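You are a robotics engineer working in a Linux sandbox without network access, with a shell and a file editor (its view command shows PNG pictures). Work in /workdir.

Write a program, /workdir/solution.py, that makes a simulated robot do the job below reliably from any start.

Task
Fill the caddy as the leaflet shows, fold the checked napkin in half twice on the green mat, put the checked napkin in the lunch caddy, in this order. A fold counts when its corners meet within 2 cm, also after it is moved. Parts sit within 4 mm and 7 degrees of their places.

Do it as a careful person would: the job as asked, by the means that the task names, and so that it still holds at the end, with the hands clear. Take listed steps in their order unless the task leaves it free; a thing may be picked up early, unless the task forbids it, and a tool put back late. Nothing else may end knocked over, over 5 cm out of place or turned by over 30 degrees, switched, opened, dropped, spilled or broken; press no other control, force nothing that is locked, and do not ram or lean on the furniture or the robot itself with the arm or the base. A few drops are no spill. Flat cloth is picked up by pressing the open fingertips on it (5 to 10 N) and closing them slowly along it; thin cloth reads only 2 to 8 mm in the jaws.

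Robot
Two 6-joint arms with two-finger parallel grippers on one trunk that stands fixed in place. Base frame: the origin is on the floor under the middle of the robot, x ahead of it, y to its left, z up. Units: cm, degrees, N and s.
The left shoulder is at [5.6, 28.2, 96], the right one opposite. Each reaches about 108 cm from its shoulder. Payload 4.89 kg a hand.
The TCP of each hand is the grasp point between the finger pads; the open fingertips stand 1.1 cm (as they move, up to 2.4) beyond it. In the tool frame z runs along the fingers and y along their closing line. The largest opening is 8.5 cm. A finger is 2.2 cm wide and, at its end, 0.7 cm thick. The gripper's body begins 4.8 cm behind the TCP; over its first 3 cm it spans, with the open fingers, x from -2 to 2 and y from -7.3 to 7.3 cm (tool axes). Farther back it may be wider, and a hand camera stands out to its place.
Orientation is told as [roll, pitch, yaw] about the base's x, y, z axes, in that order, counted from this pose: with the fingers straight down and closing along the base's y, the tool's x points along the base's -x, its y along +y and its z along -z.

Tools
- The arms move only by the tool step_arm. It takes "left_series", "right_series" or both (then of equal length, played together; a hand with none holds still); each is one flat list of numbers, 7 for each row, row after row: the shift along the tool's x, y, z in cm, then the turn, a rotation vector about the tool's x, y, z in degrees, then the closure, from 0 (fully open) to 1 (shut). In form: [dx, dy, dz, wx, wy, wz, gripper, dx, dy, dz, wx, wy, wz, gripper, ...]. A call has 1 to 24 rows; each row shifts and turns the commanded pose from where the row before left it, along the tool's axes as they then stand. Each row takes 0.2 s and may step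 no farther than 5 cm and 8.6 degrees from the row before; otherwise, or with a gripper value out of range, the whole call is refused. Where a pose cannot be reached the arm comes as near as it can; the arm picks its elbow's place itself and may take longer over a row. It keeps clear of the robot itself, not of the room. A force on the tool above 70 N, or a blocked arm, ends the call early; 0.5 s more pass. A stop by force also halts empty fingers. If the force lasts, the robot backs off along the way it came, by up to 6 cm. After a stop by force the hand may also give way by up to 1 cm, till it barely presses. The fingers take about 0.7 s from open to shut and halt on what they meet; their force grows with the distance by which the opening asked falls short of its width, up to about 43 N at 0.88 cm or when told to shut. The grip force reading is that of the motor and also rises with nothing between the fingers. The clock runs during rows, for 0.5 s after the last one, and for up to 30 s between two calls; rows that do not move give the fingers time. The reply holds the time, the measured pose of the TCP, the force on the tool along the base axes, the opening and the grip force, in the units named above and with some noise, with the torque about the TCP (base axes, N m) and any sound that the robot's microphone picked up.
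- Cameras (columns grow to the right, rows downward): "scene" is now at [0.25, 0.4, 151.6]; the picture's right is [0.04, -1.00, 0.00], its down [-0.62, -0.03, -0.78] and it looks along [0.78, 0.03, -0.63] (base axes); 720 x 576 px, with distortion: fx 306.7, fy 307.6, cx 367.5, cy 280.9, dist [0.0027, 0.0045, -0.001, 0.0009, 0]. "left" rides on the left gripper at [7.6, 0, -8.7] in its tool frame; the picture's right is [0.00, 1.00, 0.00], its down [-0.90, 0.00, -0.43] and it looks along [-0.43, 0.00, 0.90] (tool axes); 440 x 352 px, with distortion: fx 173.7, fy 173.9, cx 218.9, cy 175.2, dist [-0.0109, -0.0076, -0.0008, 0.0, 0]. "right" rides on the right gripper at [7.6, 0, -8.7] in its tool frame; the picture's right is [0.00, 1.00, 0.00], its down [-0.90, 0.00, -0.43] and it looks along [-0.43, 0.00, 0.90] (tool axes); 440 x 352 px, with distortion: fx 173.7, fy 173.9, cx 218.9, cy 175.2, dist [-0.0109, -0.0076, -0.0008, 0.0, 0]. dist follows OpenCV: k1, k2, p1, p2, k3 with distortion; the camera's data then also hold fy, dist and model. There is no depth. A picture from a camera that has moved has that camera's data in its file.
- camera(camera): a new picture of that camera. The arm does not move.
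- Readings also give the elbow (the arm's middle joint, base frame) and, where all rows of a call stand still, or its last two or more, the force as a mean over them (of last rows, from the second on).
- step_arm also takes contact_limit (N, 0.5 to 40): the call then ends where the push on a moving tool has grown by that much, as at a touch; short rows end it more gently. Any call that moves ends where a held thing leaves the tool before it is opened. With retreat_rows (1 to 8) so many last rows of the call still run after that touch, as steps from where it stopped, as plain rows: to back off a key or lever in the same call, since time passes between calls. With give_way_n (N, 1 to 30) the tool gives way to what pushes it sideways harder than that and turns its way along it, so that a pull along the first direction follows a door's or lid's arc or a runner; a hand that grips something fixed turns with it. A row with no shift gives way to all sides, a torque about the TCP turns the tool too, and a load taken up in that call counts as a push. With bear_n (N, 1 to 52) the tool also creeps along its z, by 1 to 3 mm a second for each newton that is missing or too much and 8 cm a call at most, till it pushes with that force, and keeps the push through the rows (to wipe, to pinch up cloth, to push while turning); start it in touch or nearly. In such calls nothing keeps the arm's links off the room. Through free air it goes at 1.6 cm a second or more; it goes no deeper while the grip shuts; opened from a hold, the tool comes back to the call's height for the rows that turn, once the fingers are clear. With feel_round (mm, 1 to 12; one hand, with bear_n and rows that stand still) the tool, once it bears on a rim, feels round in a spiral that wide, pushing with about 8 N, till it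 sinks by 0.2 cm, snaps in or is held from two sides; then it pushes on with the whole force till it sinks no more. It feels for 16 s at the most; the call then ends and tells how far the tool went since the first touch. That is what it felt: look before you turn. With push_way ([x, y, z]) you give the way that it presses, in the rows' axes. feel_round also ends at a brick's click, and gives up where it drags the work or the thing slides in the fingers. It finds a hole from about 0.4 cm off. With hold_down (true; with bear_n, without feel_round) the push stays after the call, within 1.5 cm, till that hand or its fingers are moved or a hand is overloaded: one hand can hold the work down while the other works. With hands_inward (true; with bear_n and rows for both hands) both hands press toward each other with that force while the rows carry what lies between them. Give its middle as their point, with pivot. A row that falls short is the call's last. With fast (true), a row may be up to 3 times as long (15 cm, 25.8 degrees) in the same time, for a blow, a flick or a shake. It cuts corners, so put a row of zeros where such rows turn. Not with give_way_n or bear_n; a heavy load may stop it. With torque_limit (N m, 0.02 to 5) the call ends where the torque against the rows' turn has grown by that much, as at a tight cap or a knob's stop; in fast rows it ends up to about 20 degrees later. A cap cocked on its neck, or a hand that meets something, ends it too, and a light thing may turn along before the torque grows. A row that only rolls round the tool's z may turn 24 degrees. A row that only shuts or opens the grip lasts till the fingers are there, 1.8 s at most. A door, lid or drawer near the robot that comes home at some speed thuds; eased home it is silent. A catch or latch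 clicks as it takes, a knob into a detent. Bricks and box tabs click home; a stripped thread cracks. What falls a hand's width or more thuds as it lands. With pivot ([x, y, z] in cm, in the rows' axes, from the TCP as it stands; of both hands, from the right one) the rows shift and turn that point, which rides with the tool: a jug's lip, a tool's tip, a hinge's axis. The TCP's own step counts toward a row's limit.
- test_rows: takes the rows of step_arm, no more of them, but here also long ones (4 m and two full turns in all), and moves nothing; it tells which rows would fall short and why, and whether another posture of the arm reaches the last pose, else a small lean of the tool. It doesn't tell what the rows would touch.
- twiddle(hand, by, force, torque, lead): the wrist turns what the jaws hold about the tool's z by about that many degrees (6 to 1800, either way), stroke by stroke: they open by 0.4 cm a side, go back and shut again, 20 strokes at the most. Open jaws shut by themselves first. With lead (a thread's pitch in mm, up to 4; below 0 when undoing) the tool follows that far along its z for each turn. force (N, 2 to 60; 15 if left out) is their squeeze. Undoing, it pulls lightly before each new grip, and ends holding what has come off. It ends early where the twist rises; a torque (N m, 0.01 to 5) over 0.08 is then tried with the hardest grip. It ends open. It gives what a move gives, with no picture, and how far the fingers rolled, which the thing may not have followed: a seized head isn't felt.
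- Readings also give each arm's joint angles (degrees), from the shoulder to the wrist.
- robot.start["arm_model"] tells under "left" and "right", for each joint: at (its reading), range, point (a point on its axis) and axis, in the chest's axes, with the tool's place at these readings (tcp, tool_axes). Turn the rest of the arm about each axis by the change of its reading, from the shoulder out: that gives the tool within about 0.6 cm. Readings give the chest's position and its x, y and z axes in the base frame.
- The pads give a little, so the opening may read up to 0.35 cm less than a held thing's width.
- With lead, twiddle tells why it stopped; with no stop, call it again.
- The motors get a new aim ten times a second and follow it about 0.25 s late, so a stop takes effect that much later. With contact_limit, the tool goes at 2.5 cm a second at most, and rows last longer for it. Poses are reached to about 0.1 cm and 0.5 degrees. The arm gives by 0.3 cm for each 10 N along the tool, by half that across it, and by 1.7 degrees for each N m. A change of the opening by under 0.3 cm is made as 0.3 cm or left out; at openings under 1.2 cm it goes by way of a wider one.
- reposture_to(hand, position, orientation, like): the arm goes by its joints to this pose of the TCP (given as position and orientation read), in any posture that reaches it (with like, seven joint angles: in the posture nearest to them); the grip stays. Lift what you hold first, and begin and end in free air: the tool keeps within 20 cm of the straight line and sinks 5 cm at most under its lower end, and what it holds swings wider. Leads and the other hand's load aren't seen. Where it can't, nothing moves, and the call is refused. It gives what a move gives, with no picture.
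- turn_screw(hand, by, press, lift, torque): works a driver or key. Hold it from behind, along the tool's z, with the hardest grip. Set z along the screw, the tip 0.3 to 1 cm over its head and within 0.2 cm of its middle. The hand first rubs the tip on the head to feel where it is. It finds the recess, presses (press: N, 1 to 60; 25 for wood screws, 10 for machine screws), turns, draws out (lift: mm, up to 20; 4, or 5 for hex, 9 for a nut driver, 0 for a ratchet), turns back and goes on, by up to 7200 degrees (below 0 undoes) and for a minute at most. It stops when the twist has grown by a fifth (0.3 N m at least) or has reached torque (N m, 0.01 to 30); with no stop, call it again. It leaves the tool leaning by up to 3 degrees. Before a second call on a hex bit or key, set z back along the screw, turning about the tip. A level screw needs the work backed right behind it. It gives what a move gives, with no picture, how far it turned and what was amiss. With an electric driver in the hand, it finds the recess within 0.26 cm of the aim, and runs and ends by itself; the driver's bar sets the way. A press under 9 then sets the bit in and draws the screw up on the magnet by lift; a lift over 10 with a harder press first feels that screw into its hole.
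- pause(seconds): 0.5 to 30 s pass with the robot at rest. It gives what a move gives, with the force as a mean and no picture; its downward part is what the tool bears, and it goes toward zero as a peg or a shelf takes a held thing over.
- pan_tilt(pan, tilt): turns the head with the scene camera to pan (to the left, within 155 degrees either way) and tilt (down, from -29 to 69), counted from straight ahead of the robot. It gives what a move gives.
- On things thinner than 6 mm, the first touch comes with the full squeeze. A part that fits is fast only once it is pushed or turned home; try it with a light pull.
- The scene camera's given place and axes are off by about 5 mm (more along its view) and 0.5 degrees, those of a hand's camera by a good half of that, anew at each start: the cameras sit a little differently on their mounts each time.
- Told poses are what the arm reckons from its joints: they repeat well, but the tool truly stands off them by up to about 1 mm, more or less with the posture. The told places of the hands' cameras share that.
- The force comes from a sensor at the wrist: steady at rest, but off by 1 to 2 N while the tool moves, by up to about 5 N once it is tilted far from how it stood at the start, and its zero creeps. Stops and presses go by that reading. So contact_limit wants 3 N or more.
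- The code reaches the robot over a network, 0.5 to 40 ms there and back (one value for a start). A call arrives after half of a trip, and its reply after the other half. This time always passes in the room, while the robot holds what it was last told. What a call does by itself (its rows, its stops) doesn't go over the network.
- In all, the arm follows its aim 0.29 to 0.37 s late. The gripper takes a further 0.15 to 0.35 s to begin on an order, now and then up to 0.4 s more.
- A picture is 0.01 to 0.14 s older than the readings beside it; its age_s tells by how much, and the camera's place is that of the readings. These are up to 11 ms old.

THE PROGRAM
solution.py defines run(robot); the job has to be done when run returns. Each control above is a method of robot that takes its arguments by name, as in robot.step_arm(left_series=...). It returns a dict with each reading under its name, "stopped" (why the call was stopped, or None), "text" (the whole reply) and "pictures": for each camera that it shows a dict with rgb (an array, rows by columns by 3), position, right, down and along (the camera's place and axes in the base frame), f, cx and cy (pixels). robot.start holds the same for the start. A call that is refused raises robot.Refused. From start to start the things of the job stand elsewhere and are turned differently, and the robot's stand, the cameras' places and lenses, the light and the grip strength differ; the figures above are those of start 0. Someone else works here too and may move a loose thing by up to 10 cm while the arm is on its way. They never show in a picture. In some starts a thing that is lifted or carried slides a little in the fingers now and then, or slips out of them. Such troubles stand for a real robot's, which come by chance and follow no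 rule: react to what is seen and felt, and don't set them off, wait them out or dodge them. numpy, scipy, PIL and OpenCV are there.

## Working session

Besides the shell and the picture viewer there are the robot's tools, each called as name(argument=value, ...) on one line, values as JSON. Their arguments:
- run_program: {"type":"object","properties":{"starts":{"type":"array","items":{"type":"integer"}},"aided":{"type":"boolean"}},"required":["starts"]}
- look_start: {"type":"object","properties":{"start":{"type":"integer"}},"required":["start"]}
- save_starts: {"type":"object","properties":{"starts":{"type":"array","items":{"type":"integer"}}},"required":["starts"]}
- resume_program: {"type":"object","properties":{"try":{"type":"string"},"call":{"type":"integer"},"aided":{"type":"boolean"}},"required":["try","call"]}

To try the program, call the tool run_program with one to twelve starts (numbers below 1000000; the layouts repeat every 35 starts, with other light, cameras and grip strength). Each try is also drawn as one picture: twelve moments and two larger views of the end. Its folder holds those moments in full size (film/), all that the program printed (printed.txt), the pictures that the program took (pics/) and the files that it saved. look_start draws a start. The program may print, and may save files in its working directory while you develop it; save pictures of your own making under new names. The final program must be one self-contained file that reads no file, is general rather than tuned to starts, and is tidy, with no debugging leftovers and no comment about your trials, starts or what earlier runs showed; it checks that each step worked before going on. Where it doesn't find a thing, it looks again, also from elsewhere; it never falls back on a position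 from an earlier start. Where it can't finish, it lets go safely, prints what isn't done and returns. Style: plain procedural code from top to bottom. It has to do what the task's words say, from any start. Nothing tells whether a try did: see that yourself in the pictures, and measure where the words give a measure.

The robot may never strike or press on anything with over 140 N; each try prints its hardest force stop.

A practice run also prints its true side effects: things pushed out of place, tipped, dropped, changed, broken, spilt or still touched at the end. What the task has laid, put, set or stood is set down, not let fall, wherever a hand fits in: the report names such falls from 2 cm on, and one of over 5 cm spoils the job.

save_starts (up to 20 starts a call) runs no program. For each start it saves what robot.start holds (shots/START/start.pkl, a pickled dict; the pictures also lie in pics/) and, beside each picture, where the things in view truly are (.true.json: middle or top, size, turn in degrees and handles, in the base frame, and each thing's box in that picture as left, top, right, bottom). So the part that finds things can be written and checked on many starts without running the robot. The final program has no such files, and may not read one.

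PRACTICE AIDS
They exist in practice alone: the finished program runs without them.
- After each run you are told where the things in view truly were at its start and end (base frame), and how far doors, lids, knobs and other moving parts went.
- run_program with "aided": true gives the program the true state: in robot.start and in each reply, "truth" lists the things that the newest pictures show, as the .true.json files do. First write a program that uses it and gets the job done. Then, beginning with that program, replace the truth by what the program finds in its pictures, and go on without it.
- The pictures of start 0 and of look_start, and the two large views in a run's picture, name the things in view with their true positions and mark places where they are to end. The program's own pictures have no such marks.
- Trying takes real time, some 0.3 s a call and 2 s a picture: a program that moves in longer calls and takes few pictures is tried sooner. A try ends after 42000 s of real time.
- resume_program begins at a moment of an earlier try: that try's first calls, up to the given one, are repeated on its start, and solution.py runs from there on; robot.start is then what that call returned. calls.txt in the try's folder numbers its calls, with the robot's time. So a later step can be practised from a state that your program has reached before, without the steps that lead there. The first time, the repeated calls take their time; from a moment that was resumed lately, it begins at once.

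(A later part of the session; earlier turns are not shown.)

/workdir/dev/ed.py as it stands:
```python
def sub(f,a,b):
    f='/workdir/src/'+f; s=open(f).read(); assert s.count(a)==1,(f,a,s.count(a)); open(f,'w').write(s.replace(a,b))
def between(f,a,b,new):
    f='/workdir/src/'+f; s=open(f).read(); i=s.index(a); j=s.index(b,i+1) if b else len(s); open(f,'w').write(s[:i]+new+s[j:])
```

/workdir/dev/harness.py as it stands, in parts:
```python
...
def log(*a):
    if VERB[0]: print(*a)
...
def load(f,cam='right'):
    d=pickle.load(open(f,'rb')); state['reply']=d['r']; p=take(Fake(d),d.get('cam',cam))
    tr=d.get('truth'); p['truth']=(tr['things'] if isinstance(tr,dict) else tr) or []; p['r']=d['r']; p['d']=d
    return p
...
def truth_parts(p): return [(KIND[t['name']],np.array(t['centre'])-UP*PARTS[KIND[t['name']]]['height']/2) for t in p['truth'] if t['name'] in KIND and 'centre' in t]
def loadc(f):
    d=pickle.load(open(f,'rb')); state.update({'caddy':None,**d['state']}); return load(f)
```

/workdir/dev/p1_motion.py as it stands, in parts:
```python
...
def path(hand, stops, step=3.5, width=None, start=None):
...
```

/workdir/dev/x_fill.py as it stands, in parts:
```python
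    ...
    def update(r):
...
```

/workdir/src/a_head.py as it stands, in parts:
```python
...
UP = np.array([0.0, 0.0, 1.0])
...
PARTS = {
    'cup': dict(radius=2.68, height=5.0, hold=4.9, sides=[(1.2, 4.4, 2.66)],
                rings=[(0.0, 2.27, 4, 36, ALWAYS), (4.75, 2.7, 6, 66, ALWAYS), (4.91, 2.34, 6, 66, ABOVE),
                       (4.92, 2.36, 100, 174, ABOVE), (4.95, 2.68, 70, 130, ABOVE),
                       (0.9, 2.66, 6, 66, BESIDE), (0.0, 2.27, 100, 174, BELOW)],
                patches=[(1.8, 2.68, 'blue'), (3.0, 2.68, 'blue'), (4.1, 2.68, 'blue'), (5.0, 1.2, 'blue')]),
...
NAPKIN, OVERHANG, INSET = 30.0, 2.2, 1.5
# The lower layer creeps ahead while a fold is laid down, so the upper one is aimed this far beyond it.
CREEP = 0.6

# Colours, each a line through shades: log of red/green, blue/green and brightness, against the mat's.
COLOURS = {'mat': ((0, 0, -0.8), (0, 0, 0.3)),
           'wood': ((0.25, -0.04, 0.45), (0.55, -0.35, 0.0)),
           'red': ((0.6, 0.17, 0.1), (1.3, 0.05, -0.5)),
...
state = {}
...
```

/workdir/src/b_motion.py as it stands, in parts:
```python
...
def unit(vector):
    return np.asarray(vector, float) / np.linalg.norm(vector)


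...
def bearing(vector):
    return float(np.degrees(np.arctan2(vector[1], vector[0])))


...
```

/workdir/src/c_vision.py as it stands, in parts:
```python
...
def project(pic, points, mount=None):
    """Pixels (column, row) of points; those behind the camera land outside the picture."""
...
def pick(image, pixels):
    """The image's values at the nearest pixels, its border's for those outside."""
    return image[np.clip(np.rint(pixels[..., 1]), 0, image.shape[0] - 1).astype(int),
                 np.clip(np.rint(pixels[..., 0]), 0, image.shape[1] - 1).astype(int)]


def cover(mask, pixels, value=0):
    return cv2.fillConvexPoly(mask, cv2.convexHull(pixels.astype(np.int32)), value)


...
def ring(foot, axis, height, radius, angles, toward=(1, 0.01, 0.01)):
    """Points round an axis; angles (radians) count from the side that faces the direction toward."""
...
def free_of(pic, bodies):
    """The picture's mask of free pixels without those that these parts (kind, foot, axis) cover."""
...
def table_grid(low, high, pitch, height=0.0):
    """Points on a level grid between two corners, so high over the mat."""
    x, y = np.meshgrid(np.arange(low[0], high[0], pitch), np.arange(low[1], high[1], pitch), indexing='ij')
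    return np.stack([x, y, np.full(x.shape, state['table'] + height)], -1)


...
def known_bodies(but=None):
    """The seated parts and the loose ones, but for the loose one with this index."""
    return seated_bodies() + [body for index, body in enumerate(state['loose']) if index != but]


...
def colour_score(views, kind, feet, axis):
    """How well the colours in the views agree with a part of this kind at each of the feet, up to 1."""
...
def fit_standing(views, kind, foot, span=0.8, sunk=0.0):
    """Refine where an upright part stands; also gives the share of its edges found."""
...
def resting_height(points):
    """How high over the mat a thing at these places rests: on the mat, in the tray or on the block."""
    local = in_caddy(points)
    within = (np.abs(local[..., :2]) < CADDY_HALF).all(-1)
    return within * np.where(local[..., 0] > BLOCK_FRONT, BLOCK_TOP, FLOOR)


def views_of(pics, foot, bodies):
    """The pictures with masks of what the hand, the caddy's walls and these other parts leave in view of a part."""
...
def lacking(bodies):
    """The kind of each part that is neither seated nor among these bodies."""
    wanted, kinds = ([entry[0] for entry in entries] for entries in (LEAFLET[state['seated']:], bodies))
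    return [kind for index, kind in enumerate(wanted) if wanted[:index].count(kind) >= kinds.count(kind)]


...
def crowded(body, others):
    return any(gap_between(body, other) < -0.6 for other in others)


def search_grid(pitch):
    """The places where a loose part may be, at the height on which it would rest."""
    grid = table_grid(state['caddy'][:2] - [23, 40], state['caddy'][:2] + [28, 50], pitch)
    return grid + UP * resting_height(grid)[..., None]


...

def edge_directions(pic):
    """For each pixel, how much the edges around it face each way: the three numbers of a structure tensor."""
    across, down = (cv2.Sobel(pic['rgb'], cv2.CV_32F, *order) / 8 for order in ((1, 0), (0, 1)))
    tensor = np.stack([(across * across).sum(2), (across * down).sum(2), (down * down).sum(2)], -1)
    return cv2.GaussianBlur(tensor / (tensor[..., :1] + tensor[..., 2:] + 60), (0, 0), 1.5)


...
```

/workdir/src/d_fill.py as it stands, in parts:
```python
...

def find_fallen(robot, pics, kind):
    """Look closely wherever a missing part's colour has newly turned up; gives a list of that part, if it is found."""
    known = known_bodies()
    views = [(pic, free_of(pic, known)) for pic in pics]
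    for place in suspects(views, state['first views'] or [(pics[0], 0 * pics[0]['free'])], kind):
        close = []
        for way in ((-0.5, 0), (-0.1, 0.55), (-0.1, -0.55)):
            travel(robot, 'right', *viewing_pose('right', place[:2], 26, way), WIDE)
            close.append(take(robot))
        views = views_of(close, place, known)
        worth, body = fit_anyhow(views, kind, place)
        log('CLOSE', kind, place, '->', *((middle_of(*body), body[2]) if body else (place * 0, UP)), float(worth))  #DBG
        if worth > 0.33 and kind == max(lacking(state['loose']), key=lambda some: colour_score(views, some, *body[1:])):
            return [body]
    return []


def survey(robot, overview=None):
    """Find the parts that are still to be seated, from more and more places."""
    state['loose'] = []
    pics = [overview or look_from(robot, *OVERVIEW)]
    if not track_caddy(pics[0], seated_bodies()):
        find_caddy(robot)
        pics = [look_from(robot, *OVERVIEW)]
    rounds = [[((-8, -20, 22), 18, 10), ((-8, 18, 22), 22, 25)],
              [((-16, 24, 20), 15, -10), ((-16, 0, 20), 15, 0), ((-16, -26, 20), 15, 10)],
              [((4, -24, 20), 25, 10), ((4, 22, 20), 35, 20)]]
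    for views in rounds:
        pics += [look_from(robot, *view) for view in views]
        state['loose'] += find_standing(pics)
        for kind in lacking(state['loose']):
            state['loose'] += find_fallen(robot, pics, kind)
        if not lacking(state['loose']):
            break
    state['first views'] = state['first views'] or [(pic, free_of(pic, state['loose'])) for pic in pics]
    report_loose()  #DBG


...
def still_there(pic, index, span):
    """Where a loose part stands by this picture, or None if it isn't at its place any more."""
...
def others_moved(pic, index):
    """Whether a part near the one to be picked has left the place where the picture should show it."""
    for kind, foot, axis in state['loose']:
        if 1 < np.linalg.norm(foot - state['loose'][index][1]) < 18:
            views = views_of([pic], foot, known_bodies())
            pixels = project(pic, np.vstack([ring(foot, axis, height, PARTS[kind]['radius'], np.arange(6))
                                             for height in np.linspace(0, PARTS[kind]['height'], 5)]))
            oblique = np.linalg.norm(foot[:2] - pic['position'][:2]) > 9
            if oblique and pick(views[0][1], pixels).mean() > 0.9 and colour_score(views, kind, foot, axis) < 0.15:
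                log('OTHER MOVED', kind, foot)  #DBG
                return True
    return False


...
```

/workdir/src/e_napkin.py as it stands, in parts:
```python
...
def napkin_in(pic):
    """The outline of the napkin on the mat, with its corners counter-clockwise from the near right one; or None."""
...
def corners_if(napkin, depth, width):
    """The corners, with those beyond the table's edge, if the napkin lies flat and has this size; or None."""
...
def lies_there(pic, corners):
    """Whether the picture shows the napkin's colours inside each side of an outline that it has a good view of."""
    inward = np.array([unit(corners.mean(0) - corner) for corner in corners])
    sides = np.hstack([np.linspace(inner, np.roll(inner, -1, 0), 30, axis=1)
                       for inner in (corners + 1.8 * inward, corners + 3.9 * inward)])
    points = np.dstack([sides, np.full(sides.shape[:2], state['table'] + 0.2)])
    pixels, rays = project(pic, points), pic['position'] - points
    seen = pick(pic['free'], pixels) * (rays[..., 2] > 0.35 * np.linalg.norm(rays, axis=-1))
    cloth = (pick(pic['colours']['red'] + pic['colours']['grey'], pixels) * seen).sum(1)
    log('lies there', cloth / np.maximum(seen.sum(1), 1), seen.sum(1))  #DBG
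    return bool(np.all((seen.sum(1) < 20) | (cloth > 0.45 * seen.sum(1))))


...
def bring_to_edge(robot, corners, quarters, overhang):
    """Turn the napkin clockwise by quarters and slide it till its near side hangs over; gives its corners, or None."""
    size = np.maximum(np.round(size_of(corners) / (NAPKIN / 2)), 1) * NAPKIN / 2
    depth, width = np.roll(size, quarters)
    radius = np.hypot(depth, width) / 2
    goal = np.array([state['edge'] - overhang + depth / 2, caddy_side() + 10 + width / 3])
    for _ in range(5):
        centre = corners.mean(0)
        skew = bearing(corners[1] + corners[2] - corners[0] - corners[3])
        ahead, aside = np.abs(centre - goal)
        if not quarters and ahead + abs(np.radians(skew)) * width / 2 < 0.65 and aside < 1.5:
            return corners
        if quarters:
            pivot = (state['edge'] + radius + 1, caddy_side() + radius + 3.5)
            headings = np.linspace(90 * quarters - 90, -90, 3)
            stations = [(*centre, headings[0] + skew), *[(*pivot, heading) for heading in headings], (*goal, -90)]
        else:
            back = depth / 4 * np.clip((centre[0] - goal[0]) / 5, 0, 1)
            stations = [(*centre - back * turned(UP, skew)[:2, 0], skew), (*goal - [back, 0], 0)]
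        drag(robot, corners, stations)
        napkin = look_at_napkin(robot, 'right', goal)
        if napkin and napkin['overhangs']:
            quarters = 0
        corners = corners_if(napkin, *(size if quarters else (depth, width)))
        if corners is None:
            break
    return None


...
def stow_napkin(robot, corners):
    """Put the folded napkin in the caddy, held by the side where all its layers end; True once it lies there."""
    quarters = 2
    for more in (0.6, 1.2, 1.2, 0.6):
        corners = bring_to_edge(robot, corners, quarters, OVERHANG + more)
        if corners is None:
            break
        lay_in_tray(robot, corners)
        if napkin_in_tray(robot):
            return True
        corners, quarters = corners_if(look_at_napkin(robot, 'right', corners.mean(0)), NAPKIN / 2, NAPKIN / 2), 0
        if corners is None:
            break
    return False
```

```bash
cd /workdir && cat > dev/t53.py <<'EOF'
exec(open('/workdir/dev/harness.py').read())
import re,os
rows={2:[],3:[]}
for run in sorted(glob.glob('runs/03[3-7]*')+glob.glob('runs/041*')):
    try: L=open(run+'/log.txt').read().split('\n')
    except: continue
    fo=[i for i,l in enumerate(L) if ' FOLDED' in l]
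    if len(fo)!=2: continue
    out=[run[5:]]
    for stage,seg,size in ((2,L[fo[0]:fo[1]],(30,15)),(3,L[fo[1]:],(15,15))):
        pr=[i for i,l in enumerate(seg) if ' pressed ' in l]
        aim=2.2+(0.6 if stage==3 and '041' in run else 0)
        for k,i in enumerate(pr[:2]):
            l=[l for l in seg[i:] if re.match(r'\s*\d+\s+[\d.]+ napkin',l)][0]
            p=loadc(f'{run}/c{int(l.split()[0]):03d}.pkl'); c=corners_if(napkin_in(p),*size)
            if c is None: out.append('None'); continue
            tr=np.array([t for t in p['truth'] if t['name']=='checked napkin'][0]['own_corners']); tr=tr[tr[:,0]<state['edge']+3]
            over=state['edge']-c[[0,3],0]; skew=bearing(c[1]+c[2]-c[0]-c[3])
            out.append('s%d/%d est %.1f skew %.1f true %.1f..%.1f |'%(stage,k,over.mean()-aim,skew,(state['edge']-tr[:,0]).min()-aim,(state['edge']-tr[:,0]).max()-aim))
            if k==0: rows[stage].append((over.mean()-aim,skew,(state['edge']-tr[:,0]).mean()-aim))
    print(*out)
for s in rows: print(s,np.mean(rows[s],0),np.std(rows[s],0))
EOF
python dev/t53.py
```

```text
033_start495 s2/0 est 0.0 skew -0.3 true 0.0..0.0 | s3/0 est -0.6 skew 0.0 true -0.7..-0.4 |
033_start497 s2/0 est -0.1 skew -0.2 true -0.1..-0.0 | s3/0 est -0.6 skew -0.5 true -0.8..-0.3 |
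033_start499 s2/0 est -0.3 skew 2.3 true -0.3..-0.1 | s3/0 est -0.4 skew 0.3 true -1.0..-0.2 |
033_start500 s2/0 est -0.0 skew 1.1 true -0.1..0.1 | s3/0 est -1.0 skew 1.8 true -1.4..-0.5 | s3/1 est -0.7 skew 0.1 true -1.2..-0.3 |
033_start502 s2/0 est -0.0 skew -0.5 true -0.0..0.1 | s3/0 est -0.4 skew 0.0 true -0.9..-0.1 |
033_start503 s2/0 est -0.4 skew 0.2 true -0.3..-0.1 | s3/0 est -1.0 skew 0.8 true -1.5..-0.3 | s3/1 est -0.3 skew 0.1 true -0.8..0.3 |
033_start504 s2/0 est -0.2 skew 1.0 true -0.2..-0.2 | s3/0 est -1.0 skew -0.1 true -0.8..-0.5 |
033_start505 s2/0 est 0.2 skew 0.6 true -0.1..0.1 | s3/0 est -0.3 skew 0.0 true -1.3..-0.3 |
033_start506 s2/0 est -0.3 skew -0.0 true -0.1..-0.0 | s3/0 est -0.5 skew -0.7 true -0.7..-0.1 |
033_start507 s2/0 est -0.1 skew 0.0 true -0.1..-0.0 | s3/0 est -0.7 skew 0.9 true -1.5..-0.2 |
033_start509 s2/0 est -0.2 skew 0.0 true -0.0..0.3 | s3/0 est -1.0 skew 1.2 true -1.1..-0.3 | s3/1 est -0.5 skew 0.0 true -0.8..-0.0 |
033_start510 s2/0 est -0.1 skew 0.0 true -0.1..-0.1 | s3/0 est -1.1 skew 0.7 true -1.1..-0.5 | s3/1 est -0.4 skew -0.0 true -0.6..0.0 |
034_start511 s2/0 est -0.1 skew 1.1 true -0.2..0.1 | s3/0 est -0.6 skew 0.6 true -0.8..-0.3 |
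034_start513 s2/0 est -0.1 skew 0.2 true -0.2..-0.1 | s3/0 est -0.8 skew 0.1 true -1.0..-0.4 |
034_start517 s2/0 est -0.6 skew 1.3 true -0.5..-0.3 | s3/0 est -1.4 skew 0.0 true -1.0..-0.7 | s3/1 est -0.3 skew -0.7 true -0.1..0.1 |
035_start518 s2/0 est -0.3 skew 0.4 true -0.3..-0.2 | s3/0 est -0.7 skew 0.8 true -0.9..-0.2 |
035_start519 s2/0 est -0.3 skew 0.4 true -0.4..-0.4 | s3/0 est -0.8 skew 1.2 true -1.0..-0.3 |
035_start527 s2/0 est -0.3 skew 0.2 true -0.2..-0.1 | s3/0 est -0.7 skew 1.5 true -0.8..-0.2 |
035_start530 s2/0 est -0.4 skew -0.2 true -0.2..-0.1 | s3/0 est -1.0 skew 0.4 true -1.1..-0.2 | s3/1 est -0.4 skew 0.2 true -0.6..0.3 |
035_start533 s2/0 est -0.1 skew 1.5 true -0.2..-0.2 | s3/0 est -0.9 skew 1.4 true -0.9..-0.5 | s3/1 est -0.4 skew 0.5 true -0.5..0.0 |
035_start537 s2/0 est -0.0 skew 0.6 true -0.1..-0.1 | s3/0 est -0.5 skew 0.0 true -0.7..-0.3 |
035_start538 s2/0 est -0.4 skew 0.3 true -0.4..-0.3 | s3/0 est -1.0 skew 0.1 true -0.6..-0.4 | s3/1 est -0.1 skew 0.9 true 0.2..0.4 |
035_start541 s2/0 est -0.6 skew 0.5 true -0.5..-0.4 | s3/0 est -1.5 skew 1.3 true -1.6..-0.8 | s3/1 est -0.2 skew 1.7 true -0.5..0.4 |
035_start547 s2/0 est -0.3 skew -0.0 true -0.0..-0.0 | s3/0 est -0.9 skew 1.4 true -0.7..-0.3 | s3/1 est -0.4 skew 1.0 true -0.2..0.1 |
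035_start551 s2/0 est -0.3 skew -0.3 true -0.2..-0.2 | s3/0 est -0.9 skew 1.8 true -0.6..-0.1 |
037_start1024 s2/0 est -0.1 skew -0.2 true -0.1..-0.1 | s3/0 est -1.0 skew 1.0 true -1.0..-0.4 | s3/1 est -0.5 skew 1.2 true -0.6..-0.0 |
037_start1054 s2/0 est -0.3 skew 0.0 true -0.2..-0.1 | s3/0 est -0.8 skew 0.6 true -0.8..-0.2 | s3/1 est -0.4 skew 0.3 true -0.4..0.2 |
041_start1039 s2/0 est 0.5 skew -0.2 true 0.3..0.3 | s3/0 est -0.8 skew 0.6 true -1.0..-0.5 | s3/1 est -0.2 skew 0.6 true -0.6..-0.1 |
041_start600 s2/0 est -0.4 skew -0.2 true -0.4..-0.3 | s3/0 est -1.1 skew 1.5 true -1.1..-0.7 | s3/1 est -0.0 skew -0.2 true -0.8..-0.1 |
041_start602 s2/0 est -0.3 skew 0.4 true -0.2..-0.2 | s3/0 est -1.2 skew 0.0 true -1.7..-0.8 | s3/1 est -0.1 skew 0.6 true -0.7..0.4 |
041_start604 s2/0 est -0.3 skew -0.2 true 0.0..0.0 | s3/0 est -0.5 skew 0.1 true -1.2..0.1 |
041_start607 s2/0 est -0.2 skew 0.4 true -0.1..-0.0 | s3/0 est -1.0 skew 0.7 true -1.2..-0.3 | s3/1 est 0.1 skew -0.8 true -0.5..0.4 |
2 [-0.2   0.31 -0.13] [0.21 0.61 0.15]
3 [-0.83  0.61 -0.67] [0.28 0.64 0.2 ]
```

```bash
cd /workdir && python - <<'EOF'
exec(open('/workdir/dev/ed.py').read())
sub('e_napkin.py',"""    inward = np.array([unit(corners.mean(0) - corner) for corner in corners])
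    sides =""","""    corners = np.maximum(corners, [state['edge'] - 0.5, -np.inf])  # what hangs over the edge droops out of sight
    inward = np.array([unit(corners.mean(0) - corner) for corner in corners])
    sides =""")
sub('e_napkin.py',"""            stations = [(*centre, headings[0] + skew), *[(*pivot, heading) for heading in headings], (*goal, -90)]
""","""            stations = [(*centre, headings[0] + skew), *[(*pivot, heading) for heading in headings],
                        (*goal - [LAG * (depth == width), 0], -90)]
""")
sub('e_napkin.py',"""    for more in (0.6, 1.2, 1.2, 0.6):
        corners = bring_to_edge(robot, corners, quarters, OVERHANG + more)""","""    for more in (-0.2, 0.1, 0.5, 0.1):
        corners = bring_to_edge(robot, corners, quarters, OVERHANG + more)""")
sub('a_head.py',"""CREEP = 0.6
""","""CREEP = 0.6

# The twice folded napkin rolls under the fingers that drag it, and ends about this far behind them.
LAG = 0.55
""")
EOF
python dev/t51.py; grep -nE 'cand|suspect|CLOSE|LOOSE' runs/041_start605/log.txt | head -50 | cut -c1-200
```

```text
['166 318.7 s pause', '167 321.6 s step_arm', '168 321.6 s camera', '169 324.1 s step_arm', '170 324.1 s camera', '171 327.4 s step_arm', '172 327.4 s camera', '173 333.3 s step_arm', '174 333.4 s camera']
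 view [-0.03  0.    0.  ] share 0.80 colour 0.49 masked 0.80 0.49
 view [-0.04  0.19  0.  ] share 0.64 colour 0.09 masked 0.55 0.09
 view [-0.08 -0.04  0.  ] share 0.58 colour 0.77 masked 0.58 0.77
 view [-0.02 -0.05  0.  ] share 0.82 colour 0.93 masked 0.82 0.93
 view [-0.04  0.    0.  ] share 0.75 colour 0.63 masked 0.79 0.63
all 0.6728624535315985 0.665476107439328
 view [0.   0.02 0.  ] share 0.63 colour 0.19 masked 0.69 0.20
 view [-0.06  0.17  0.  ] share 0.49 colour -0.03 masked 0.65 -0.03
 view [-0.05 -0.07  0.  ] share 0.65 colour 0.64 masked 0.65 0.64
 view [-0.03  0.    0.  ] share 0.53 colour 0.33 masked 0.69 0.44
 view [-0.01  0.27  0.  ] share 0.56 colour 0.07 masked 0.91 0.08
all 0.5555555555555556 0.2750880581671809
7: 17   25.1   cand oil [ 83.1  -35.36  73.88] 0.86 TAKEN
8: 17   25.1   cand cup [73.18  6.76 73.88] 0.76 TAKEN
9: 17   25.1   cand matches [ 73.84 -43.43  73.88] 0.76 TAKEN
10: 17   25.1   cand cup [ 87.08 -44.03  73.88] 0.69 TAKEN
11: 17   25.1   cand cup [82.89 -1.69 73.88] 0.62 TAKEN
12: 17   25.1   cand pepper [95.05 -2.26 73.88] 0.54 TAKEN
13: 17   25.1   cand dill [86.47  5.27 73.88] 0.50 TAKEN
14: 17   25.1   cand cup [ 75.2  -34.38  73.88] 0.39 TAKEN
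15: 17   25.1   cand matches [109.04 -33.87  73.88] 0.27 
16: 17   25.1   suspect salt [102.74 -51.2   75.44] 0.79
17: 17   25.1   suspect salt [103.94 -57.2   75.44] 0.75
18: 17   25.1   suspect salt [108.34 -56.    75.44] 0.69
25: 24   36.7 CLOSE salt [102.74 -51.2   75.44] -> [103.14 -52.5   76.72] [-0.28 -0.21  0.94] 0.24
32: 31   49.4 CLOSE salt [103.94 -57.2   75.44] -> [106.6  -58.88  79.44] [0.01 0.95 0.31] 0.18
39: 38   61.5 CLOSE salt [108.34 -56.    75.44] -> [108.52 -54.03  77.23] [0. 0. 1.] 0.24
40: 44   75.8   cand salt [74.5  -3.31 73.88] 0.37 
41: 44   75.8   suspect salt [ 94.74 -50.8   75.44] 0.63
42: 44   75.8   suspect salt [ 99.94 -57.6   75.44] 0.61
43: 44   75.8   suspect salt [ 99.54 -50.8   75.44] 0.60
50: 50   83.8 CLOSE salt [ 94.74 -50.8   75.44] -> [ 97.21 -51.88  77.23] [0. 0. 1.] 0.26
57: 56   96.1 CLOSE salt [ 99.94 -57.6   75.44] -> [100.38 -54.23  80.44] [-0.4  -0.6   0.69] 0.21
64: 62  108.8 CLOSE salt [ 99.54 -50.8   75.44] -> [101.98 -51.88  75.49] [-0.9   0.02  0.44] 0.24
65: 66  120.3   cand salt [74.5  -3.31 73.88] 0.37 
66: 66  120.3   suspect salt [ 94.34 -50.8   75.44] 0.62
67: 66  120.3   suspect salt [ 99.14 -50.8   75.44] 0.61
68: 66  120.3   suspect salt [ 99.54 -58.    75.44] 0.59
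75: 72  130.4 CLOSE salt [ 94.34 -50.8   75.44] -> [ 93.77 -51.93  77.23] [0. 0. 1.] 0.25
82: 78  142.5 CLOSE salt [ 99.14 -50.8   75.44] -> [101.22 -52.78  78.63] [-0.57 -0.33  0.75] 0.26
89: 84  155.4 CLOSE salt [ 99.54 -58.    75.44] -> [ 96.1  -58.68  77.83] [-0.28  0.6   0.75] 0.14
90: 84  155.4 LOOSE ((oil [ 83.1  -35.36] 1.00) (cup [73.18  6.76] 1.00) (matches [ 73.84 -43.43] 1.00) (cup [ 87.08 -44.03] 1.00) (cup [82.89 -1.69] 1.00) (pepper [95.05 -2.26] 1.00) (dill [86.47  5.
149:172  327.4   cand matches [ 73.86 -43.43  73.88] 0.76 TAKEN
150:172  327.4   cand dill [86.52  5.31 73.88] 0.64 TAKEN
151:172  327.4   cand pepper [95.04 -2.26 73.88] 0.53 TAKEN
152:172  327.4   cand matches [112.1  -35.2   73.88] 0.22 
153:172  327.4   cand matches [109.04 -33.79  73.88] 0.20 
154:172  327.4   suspect salt [113.15 -55.98  75.44] 0.38
155:172  327.4   suspect salt [104.35 -53.58  75.44] 0.34
156:172  327.4   suspect salt [105.55 -57.98  75.44] 0.26
163:179  339.0 CLOSE salt [113.15 -55.98  75.44] -> [110.25 -53.78  77.23] [0. 0. 1.] 0.23
170:186  352.0 CLOSE salt [104.35 -53.58  75.44] -> [103.39 -53.01  76.45] [-0.07 -0.78  0.63] 0.22
177:193  365.0 CLOSE salt [105.55 -57.98  75.44] -> [107.55 -54.86  80.41] [0.25 0.34 0.91] 0.23
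178:199  379.8   cand salt [74.8  -4.32 73.88] 0.25 
179:199  379.8   suspect salt [ 89.55 -49.18  75.44] 0.28
180:199  379.8   suspect salt [113.15 -55.58  75.44] 0.24
181:199  379.8   suspect salt [ 95.15 -57.98  75.44] 0.21
188:205  388.0 CLOSE salt [ 89.55 -49.18  75.44] -> [ 93.17 -51.61  77.03] [-0.38  0.08  0.92] 0.26
195:213  402.1 CLOSE salt [113.15 -55.58  75.44] -> [109.71 -53.68  77.23] [0. 0. 1.] 0.22
202:220  415.1 CLOSE salt [ 95.15 -57.98  75.44] -> [ 92.91 -58.35  77.82] [-0.1   0.68  0.72] 0.16
203:224  426.1   cand salt [74.8  -4.32 73.88] 0.25 
204:224  426.1   suspect salt [ 89.55 -49.18  75.44] 0.24
```

View /workdir/dev/v2.png

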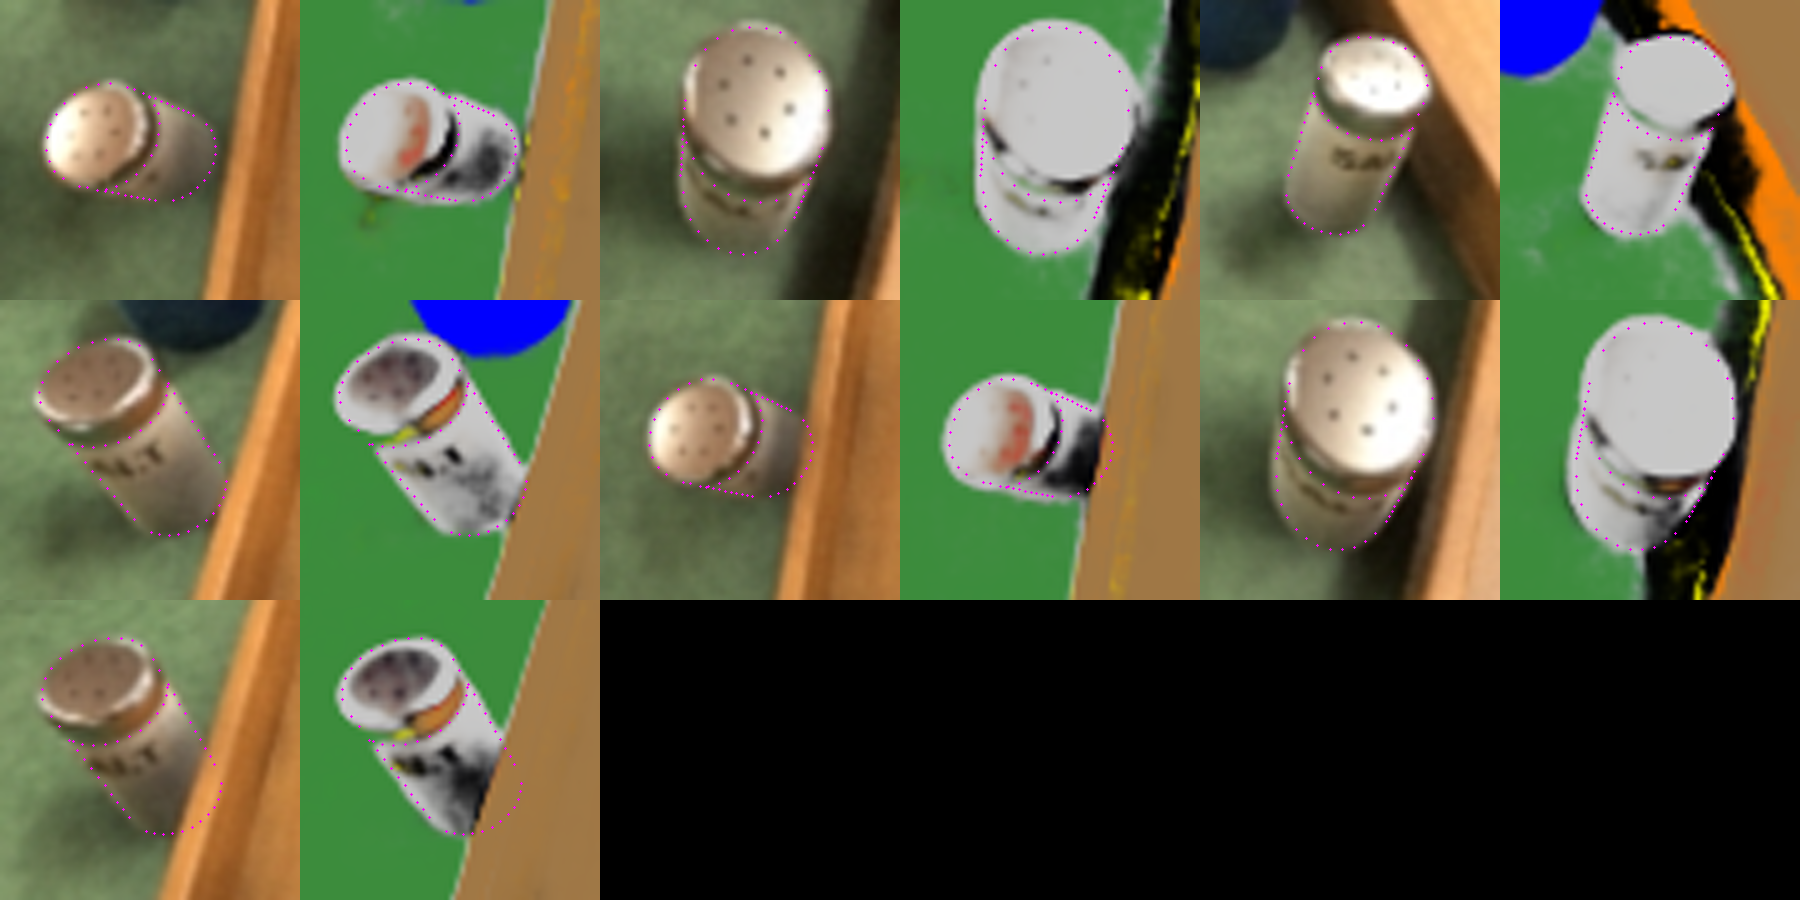

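```bash
cd /workdir && python - <<'EOF'
exec(open('/workdir/dev/ed.py').read())
between('c_vision.py','def search_grid(pitch):','def edge_directions(pic):','''def search_grid(pics, pitch):
    """The places where a loose part may be, at the height on which it would rest; and which are on or by the mat."""
    grid = table_grid(state['caddy'][:2] - [23, 40], state['caddy'][:2] + [28, 50], pitch)
    green = np.max([pick(pic['colours']['mat'] * pic['free'], project(pic, grid)) for pic in pics], axis=0)
    mat = cover(np.zeros(green.shape, np.uint8), np.argwhere(cv2.blur(green, (7, 7)) > 0.8)[:, ::-1], 1)
    return grid + UP * resting_height(grid)[..., None], cv2.dilate(mat, np.ones((7, 7)))


def standing_candidates(pics, kind):
    """The likeliest places for unknown upright parts of a kind: how well each fits, and its kind, foot and axis."""
    (grid, by_mat), known = search_grid(pics, 0.5), known_bodies()
    score = by_mat * colour_score([(pic, pic['free']) for pic in pics], kind, grid, UP)
    for _, foot, _ in known:
        score[np.linalg.norm(grid[..., :2] - foot[:2], axis=-1) < 3] = 0
    candidates = []
    while len(candidates) < lacking(state['loose']).count(kind) + 3 and score.max() > 0.15:
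        rough = grid.reshape(-1, 3)[score.argmax()]
        views = views_of(pics, rough, known)
        foot, share = fit_standing(views, kind, rough)
        candidates.append((share * colour_score(views, kind, foot, UP), (kind, foot, UP)))
        score[np.linalg.norm(grid - rough, axis=-1) < 2.5] = 0
    return candidates


def find_standing(pics):
    """Add to the loose parts those that plainly stand upright in the pictures; gives the doubtful ones."""
    doubtful = []
    candidates = [candidate for kind in set(lacking(state['loose'])) for candidate in standing_candidates(pics, kind)]
    for worth, body in sorted(candidates, key=lambda candidate: -candidate[0]):
        if worth > 0.12 and body[0] in lacking(state['loose']) and not crowded(body, known_bodies()):
            log('  cand', *body[:2], worth, 'TAKEN' * bool(worth > 0.38))  #DBG
            (state['loose'] if worth > 0.38 else doubtful).append(body)
    return doubtful


# ---------------------------------------------------------------- parts that have fallen

def suspects(views, earlier, kind):
    """Places, the likeliest first, that show a part's colour in these views and did not in the earlier ones."""
    _, radius, colour = PARTS[kind]['patches'][0]
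    grid, by_mat = search_grid([pic for pic, _ in views], 0.4)
    grid = grid + UP * radius
    shares = [sum(pick(pic['colours'][colour] * free, project(pic, grid)) for pic, free in some) /
              np.maximum(sum(pick(free, project(pic, grid)) for pic, free in some), 1.5) for some in (views, earlier)]
    score = cv2.GaussianBlur((shares[0] - shares[1]) * (0.25 + 0.75 * by_mat), (0, 0), 2.5)
    places = []
    while len(places) < 3 and score.max() > 0.12:
        places.append(grid.reshape(-1, 3)[score.argmax()])
        log('  suspect', kind, places[-1], score.max())  #DBG
        score[np.linalg.norm(grid - places[-1], axis=-1) < 4.5] = 0
    return places


''')
sub('d_fill.py','''def find_fallen(robot, pics, kind):
    """Look closely wherever a missing part's colour has newly turned up; gives a list of that part, if it is found."""
    known = known_bodies()
    views = [(pic, free_of(pic, known)) for pic in pics]
    for place in suspects(views, state['first views'] or [(pics[0], 0 * pics[0]['free'])], kind):
''','''def look_closely(robot, pics, kind, doubtful):
    """Look for a missing part where it may stand or its colour has newly turned up; gives a list of it, if found."""
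    known = known_bodies()
    views = [(pic, free_of(pic, known)) for pic in pics]
    places = [body[1] for body in doubtful if body[0] == kind and not crowded(body, known)][:1]
    for place in places + suspects(views, state['first views'] or [(pics[0], 0 * pics[0]['free'])], kind):
''')
sub('d_fill.py','''        state['loose'] += find_standing(pics)
        for kind in lacking(state['loose']):
            state['loose'] += find_fallen(robot, pics, kind)
''','''        doubtful = find_standing(pics)
        for kind in lacking(state['loose']):
            state['loose'] += look_closely(robot, pics, kind, doubtful)
''')
EOF
cat > dev/t54.py <<'EOF'
exec(open('/workdir/dev/harness.py').read())
import os
runs=sys.argv[1:]
T=[];F=[]
for run in runs:
    if not os.path.exists(run+'/c017.pkl'): continue
    L=open(run+'/log.txt').read()
    last=pickle.load(open(f'{run}/c017.pkl','rb'))['state']
    if last.get('seated',0) or last.get('caddy') is None: continue
    pics=[loadc(f'{run}/c{n:03d}.pkl') for n in (5,15,17)]; state.update(last); state['loose']=[]
    tr={}
    for p in pics:
        for k,f in truth_parts(p): tr[(k,*f[:2].round(0))]=(k,f)
    tr=list(tr.values())
    if not tr: continue
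    got=[]
    def log(*a):
        if a[0]=='  cand': got.append(a[1:4])
    d=find_standing(pics); out=[]
    for k,f,w in got:
        ok=any(k==kk and np.linalg.norm((f-ff)[:2])<0.6 for kk,ff in tr)
        (T if ok else F).append(w)
        if not ok or w<0.45: out.append('%s %s %s %.2f'%('true' if ok else 'FALSE',k,f[:2].round(1),w))
    print(run[5:],'lacking',lacking(state['loose']),out,flush=True)
print(np.percentile(T,[0,2,10,50]),len(T),sorted(F)[-5:])
EOF
(python dev/t54.py runs/041_* runs/03[3-7]_* > dev/o1.txt 2>&1 &) ; python dev/t54.py runs/02[4-9]_* runs/03[0-2]_* > dev/o2.txt 2>&1; sleep 20; cat dev/o1.txt dev/o2.txt | grep -v "lacking \[\] \[\]"
```

```text
041_start604 lacking ['dill'] ['true pepper [88.9  2.5] 0.39', 'true dill [80.   9.3] 0.33']
041_start605 lacking ['salt'] ['true cup [ 75.2 -34.4] 0.39', 'FALSE salt [ 99.1 -50.7] 0.15', 'FALSE salt [104.6 -49.8] 0.15', 'FALSE salt [74.8 -2.3] 0.13']
033_start495 lacking [] ['true dill [81.8  5.6] 0.43']
033_start499 lacking ['dill'] ['true pepper [88.9  2.3] 0.45', 'true dill [80.   9.1] 0.37']
033_start504 lacking [] ['true cup [ 69.9 -40.6] 0.45']
033_start507 lacking ['pepper'] ['true dill [79.1 10.6] 0.44', 'true pepper [86.3  5.5] 0.33']
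034_start511 lacking [] ['true salt [65.7  3.3] 0.44']
035_start518 lacking [] ['true pepper [86.5 -1.9] 0.44']
035_start519 lacking ['cup'] ['true cup [ 69.2 -29.3] 0.37']
035_start530 lacking [] ['true dill [81.9  5.3] 0.41']
035_start538 lacking [] ['true dill [81.3 10.9] 0.42']
035_start547 lacking [] ['true pepper [91.   8.1] 0.42']
037_start1024 lacking ['dill'] ['true pepper [88.9  2.4] 0.42', 'true dill [80.   9.3] 0.35']
037_start1054 lacking [] ['true cup [ 86.1 -39.6] 0.43']
[0.33 0.39 0.49 0.67] 305 [np.float64(0.12980634893450002), np.float64(0.14829663276459562), np.float64(0.14833631424741126)]
024_start39 lacking ['cup'] ['true cup [ 85.9 -39.4] 0.34']
024_start41 lacking ['salt'] ['true salt [66.2  7.5] 0.22', 'FALSE salt [100.7 -41.6] 0.13', 'FALSE salt [ 94.3 -41.7] 0.13']
024_start53 lacking [] ['true cup [ 71.  -19.6] 0.43']
026_start18 lacking [] ['true cup [ 71.  -19.6] 0.41']
026_start200 lacking [] ['true pepper [85.4  2.9] 0.45']
028_start400 lacking [] ['true pepper [88.1  2.9] 0.39']
028_start405 lacking [] ['true dill [77.3 10.5] 0.43']
029_start405 lacking [] ['true dill [77.3 10.5] 0.43']
030_start410 lacking [] ['true dill [79.2 11.1] 0.41']
031_start405 lacking [] ['true dill [77.3 10.5] 0.44']
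031_start423 lacking ['cup'] ['true cup [ 70.  -35.5] 0.42', 'true cup [ 78.3 -43.8] 0.26']
032_start405 lacking [] ['true dill [77.3 10.6] 0.41']
032_start422 lacking [] ['true pepper [88.8  3.6] 0.42']
032_start423 lacking ['cup'] ['true cup [ 78.3 -43.8] 0.25', 'FALSE cup [ 81.9 -46.6] 0.15']
032_start424 lacking [] ['true dill [83.6 11. ] 0.45', 'true cup [ 86.  -39.7] 0.42']
032_start425 lacking ['salt', 'dill'] ['true dill [81.8  5.4] 0.37', 'FALSE salt [ 99.1 -51.8] 0.16', 'FALSE salt [68.1 -1.3] 0.15', 'FALSE salt [ 94.  -50.9] 0.14']
032_start426 lacking ['salt'] ['true salt [66.2  7.7] 0.26', 'FALSE salt [ 99.5 -41.9] 0.19']
[0.22 0.41 0.47 0.65] 368 [np.float64(0.14448748332213593), np.float64(0.14575777901310977), np.float64(0.15447622027466046), np.float64(0.15712654535963083), np.float64(0.19172857438955687)]
```

```bash
cd /workdir && python - <<'EOF'
import json,glob,numpy as np
rel=[];mats=[]
for d in sorted(glob.glob('shots/*')):
    T={}
    for f in glob.glob(d+'/pics/*.true.json'):
        j=json.load(open(f)); 
        for t in (j['things'] if isinstance(j,dict) else j): T[(t['name'],str(t.get('centre',t.get('top'))))]=t
    names=[k[0] for k in T]
    cad=[t for t in T.values() if 'caddy' in t['name']]
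    mat=[t for t in T.values() if 'mat' in t['name'] and 'match' not in t['name']]
    if not cad: continue
    c=np.array(cad[0].get('centre',cad[0].get('top')))
    if mat and len(mats)<2: mats.append(mat[0]); print(mat[0])
    for t in T.values():
        if t['name'] in ('enamel cup','oil bottle','salt shaker','pepper shaker','dill shaker','match safe'): rel.append(np.array(t['centre'])[:2]-c[:2])
rel=np.array(rel); print(len(rel),rel.min(0),rel.max(0))
EOF
```

```text
{'name': 'green mat', 'top': [102.5, -1.5, 74.0], 'size': [88.0, 85.6], 'yaw': -90.0}
{'name': 'green mat', 'top': [102.5, -1.5, 74.0], 'size': [88.0, 85.6], 'yaw': -90.0}
315 [ -8.5 -27. ] [16.8 28.7]
```

```bash
cd /workdir && python - <<'EOF'
exec(open('/workdir/dev/ed.py').read())
sub('c_vision.py','''and which are on or by the mat."""''','''and which of them are on the mat."""''')
sub('c_vision.py','''    mat = cover(np.zeros(green.shape, np.uint8), np.argwhere(cv2.blur(green, (7, 7)) > 0.8)[:, ::-1], 1)
    return grid + UP * resting_height(grid)[..., None], cv2.dilate(mat, np.ones((7, 7)))''','''    green = cv2.blur(green, (7, 7))
    on_mat = cover(np.zeros(green.shape, np.uint8), np.argwhere(green >= 0.8 * green.max())[:, ::-1], 1)
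    return grid + UP * resting_height(grid)[..., None], on_mat''')
s=open('/workdir/src/c_vision.py').read().replace('by_mat','on_mat'); open('/workdir/src/c_vision.py','w').write(s)
sub('d_fill.py',"and not crowded(body, known)][:1]","and not crowded(body, known)][:2]")
sub('d_fill.py','''    for kind, foot, axis in state['loose']:
        if 1 < np.linalg.norm(foot - state['loose'][index][1]) < 18:
            views = views_of([pic], foot, known_bodies())
            pixels = project(pic, np.vstack([ring(foot, axis, height, PARTS[kind]['radius'], np.arange(6))
                                             for height in np.linspace(0, PARTS[kind]['height'], 5)]))
            oblique = np.linalg.norm(foot[:2] - pic['position'][:2]) > 9
            if oblique and pick(views[0][1], pixels).mean() > 0.9 and colour_score(views, kind, foot, axis) < 0.15:
                log('OTHER MOVED', kind, foot)  #DBG
                return True
    return False
''','''    for other, (kind, foot, axis) in enumerate(state['loose']):
        if 1 < np.linalg.norm(foot - state['loose'][index][1]) < 18:
            views = views_of([pic], foot, known_bodies())
            pixels = project(pic, np.vstack([ring(foot, axis, height, PARTS[kind]['radius'], np.arange(6))
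                                             for height in np.linspace(0, PARTS[kind]['height'], 5)]))
            in_view = np.linalg.norm(foot[:2] - pic['position'][:2]) > 9 and pick(views[0][1], pixels).mean() > 0.9
            if in_view and colour_score(views, kind, foot, axis) < 0.15 and still_there(pic, other, 0.3) is None:
                log('OTHER MOVED', kind, foot)  #DBG
                return True
    return False
''')
EOF
python dev/t54.py runs/041_start605 runs/032_start42[356] runs/024_start41; grep -n "  cand\|LOOSE\|there\|PLAN\|carry\|true salt" runs/041_start605/log.txt | sed -n 9,50p | cut -c1-170
```

```text
041_start605 lacking ['salt'] ['true cup [ 75.2 -34.4] 0.39', 'FALSE salt [74.8 -2.3] 0.13']
032_start423 lacking ['cup'] ['true cup [ 78.3 -43.8] 0.25', 'FALSE cup [ 81.9 -46.6] 0.15']
032_start425 lacking ['salt', 'dill'] ['true dill [81.8  5.4] 0.37', 'FALSE salt [68.1 -1.3] 0.15']
032_start426 lacking ['salt'] ['true salt [66.2  7.7] 0.26']
024_start41 lacking ['salt'] ['true salt [66.2  7.5] 0.22']
[0.22 0.24 0.4  0.67] 43 [np.float64(0.12980634893450002), np.float64(0.14575777901310977), np.float64(0.15447622027466046)]
15: 17   25.1   cand matches [109.04 -33.87  73.88] 0.27 
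40: 44   75.8   cand salt [74.5  -3.31 73.88] 0.37 
65: 66  120.3   cand salt [74.5  -3.31 73.88] 0.37 
90: 84  155.4 LOOSE ((oil [ 83.1  -35.36] 1.00) (cup [73.18  6.76] 1.00) (matches [ 73.84 -43.43] 1.00) (cup [ 87.08 -44.03] 1.00) (cup [82.89 -1.69] 1.00) (pepper [95.05
91: 84  155.4 PLAN cup ([73.18  6.76 73.88] (26 10 10))
92: 86  166.0 there cup [ 0.02 -0.02  0.  ] 0.76 0.99
94: 88  171.3 there cup [0.08 0.01 0.  ] 0.73 0.99
96: 89  173.7 carry cup height 6.60 bend [ 72.34 -10.     9.91]
102:100  195.7 PLAN cup ([ 87.08 -44.03  73.88] (20 45 10))
103:102  199.2 there cup [-0.06  0.01  0.  ] 0.66 0.99
105:104  204.6 there cup [0.01 0.04 0.  ] 0.66 0.96
107:105  206.8 carry cup height 6.60 bend [ 93.22 -30.99  27.43]
113:116  226.9 PLAN cup ([82.89 -1.69 73.88] (26 65 10))
114:118  229.7 there cup [-0.03 -0.    0.  ] 0.70 0.98
116:120  235.0 there cup [0.03 0.05 0.  ] 0.54 1.00
118:121  237.4 carry cup height 8.20 bend [86.35 -9.99 37.53]
124:133  256.4 PLAN cup ([ 75.2  -34.38  73.88] (20 55 45))
125:135  259.6 there cup [-0.05  0.    0.  ] 0.70 0.99
127:137  264.9 there cup [0.05 0.05 0.  ] 0.55 1.00
129:138  267.3 carry cup height 8.20 bend [ 79.38 -26.01  50.07]
135:149  286.7 PLAN oil ([ 83.1  -35.36  73.88] (20 35 35))
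136:151  289.4 there oil [-0.05 -0.05  0.  ] 0.80 0.96
138:153  294.6 there oil [-0.01  0.02  0.  ] 0.77 0.99
140:154  296.3 carry oil height 6.60 bend [ 91.22 -30.4   35.02]
146:165  316.0 PLAN salt None
149:172  327.4   cand matches [ 73.86 -43.43  73.88] 0.76 TAKEN
150:172  327.4   cand dill [86.52  5.31 73.88] 0.64 TAKEN
151:172  327.4   cand pepper [95.04 -2.26 73.88] 0.53 TAKEN
152:172  327.4   cand matches [112.1  -35.2   73.88] 0.22 
153:172  327.4   cand matches [109.04 -33.79  73.88] 0.20 
178:199  379.8   cand salt [74.8  -4.32 73.88] 0.25 
203:224  426.1   cand salt [74.8  -4.32 73.88] 0.25 
220:236  448.1 LOOSE ((matches [ 73.86 -43.43] 1.00) (dill [86.52  5.31] 1.00) (pepper [95.04 -2.26] 1.00))
222:240  459.7 PLAN salt None
225:247  471.1   cand matches [ 73.83 -43.45  73.88] 0.74 TAKEN
226:247  471.1   cand dill [86.52  5.31 73.88] 0.65 TAKEN
227:247  471.1   cand pepper [95.05 -2.27 73.88] 0.48 TAKEN
228:247  471.1   cand matches [109.48 -33.64  73.88] 0.21 
253:274  522.5   cand salt [74.79 -4.32 73.88] 0.24 
278:297  566.3   cand salt [74.79 -4.32 73.88] 0.24 
295:310  589.3 LOOSE ((matches [ 73.83 -43.45] 1.00) (dill [86.52  5.31] 1.00) (pepper [95.05 -2.27] 1.00))
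297:314  600.7 PLAN salt None
```

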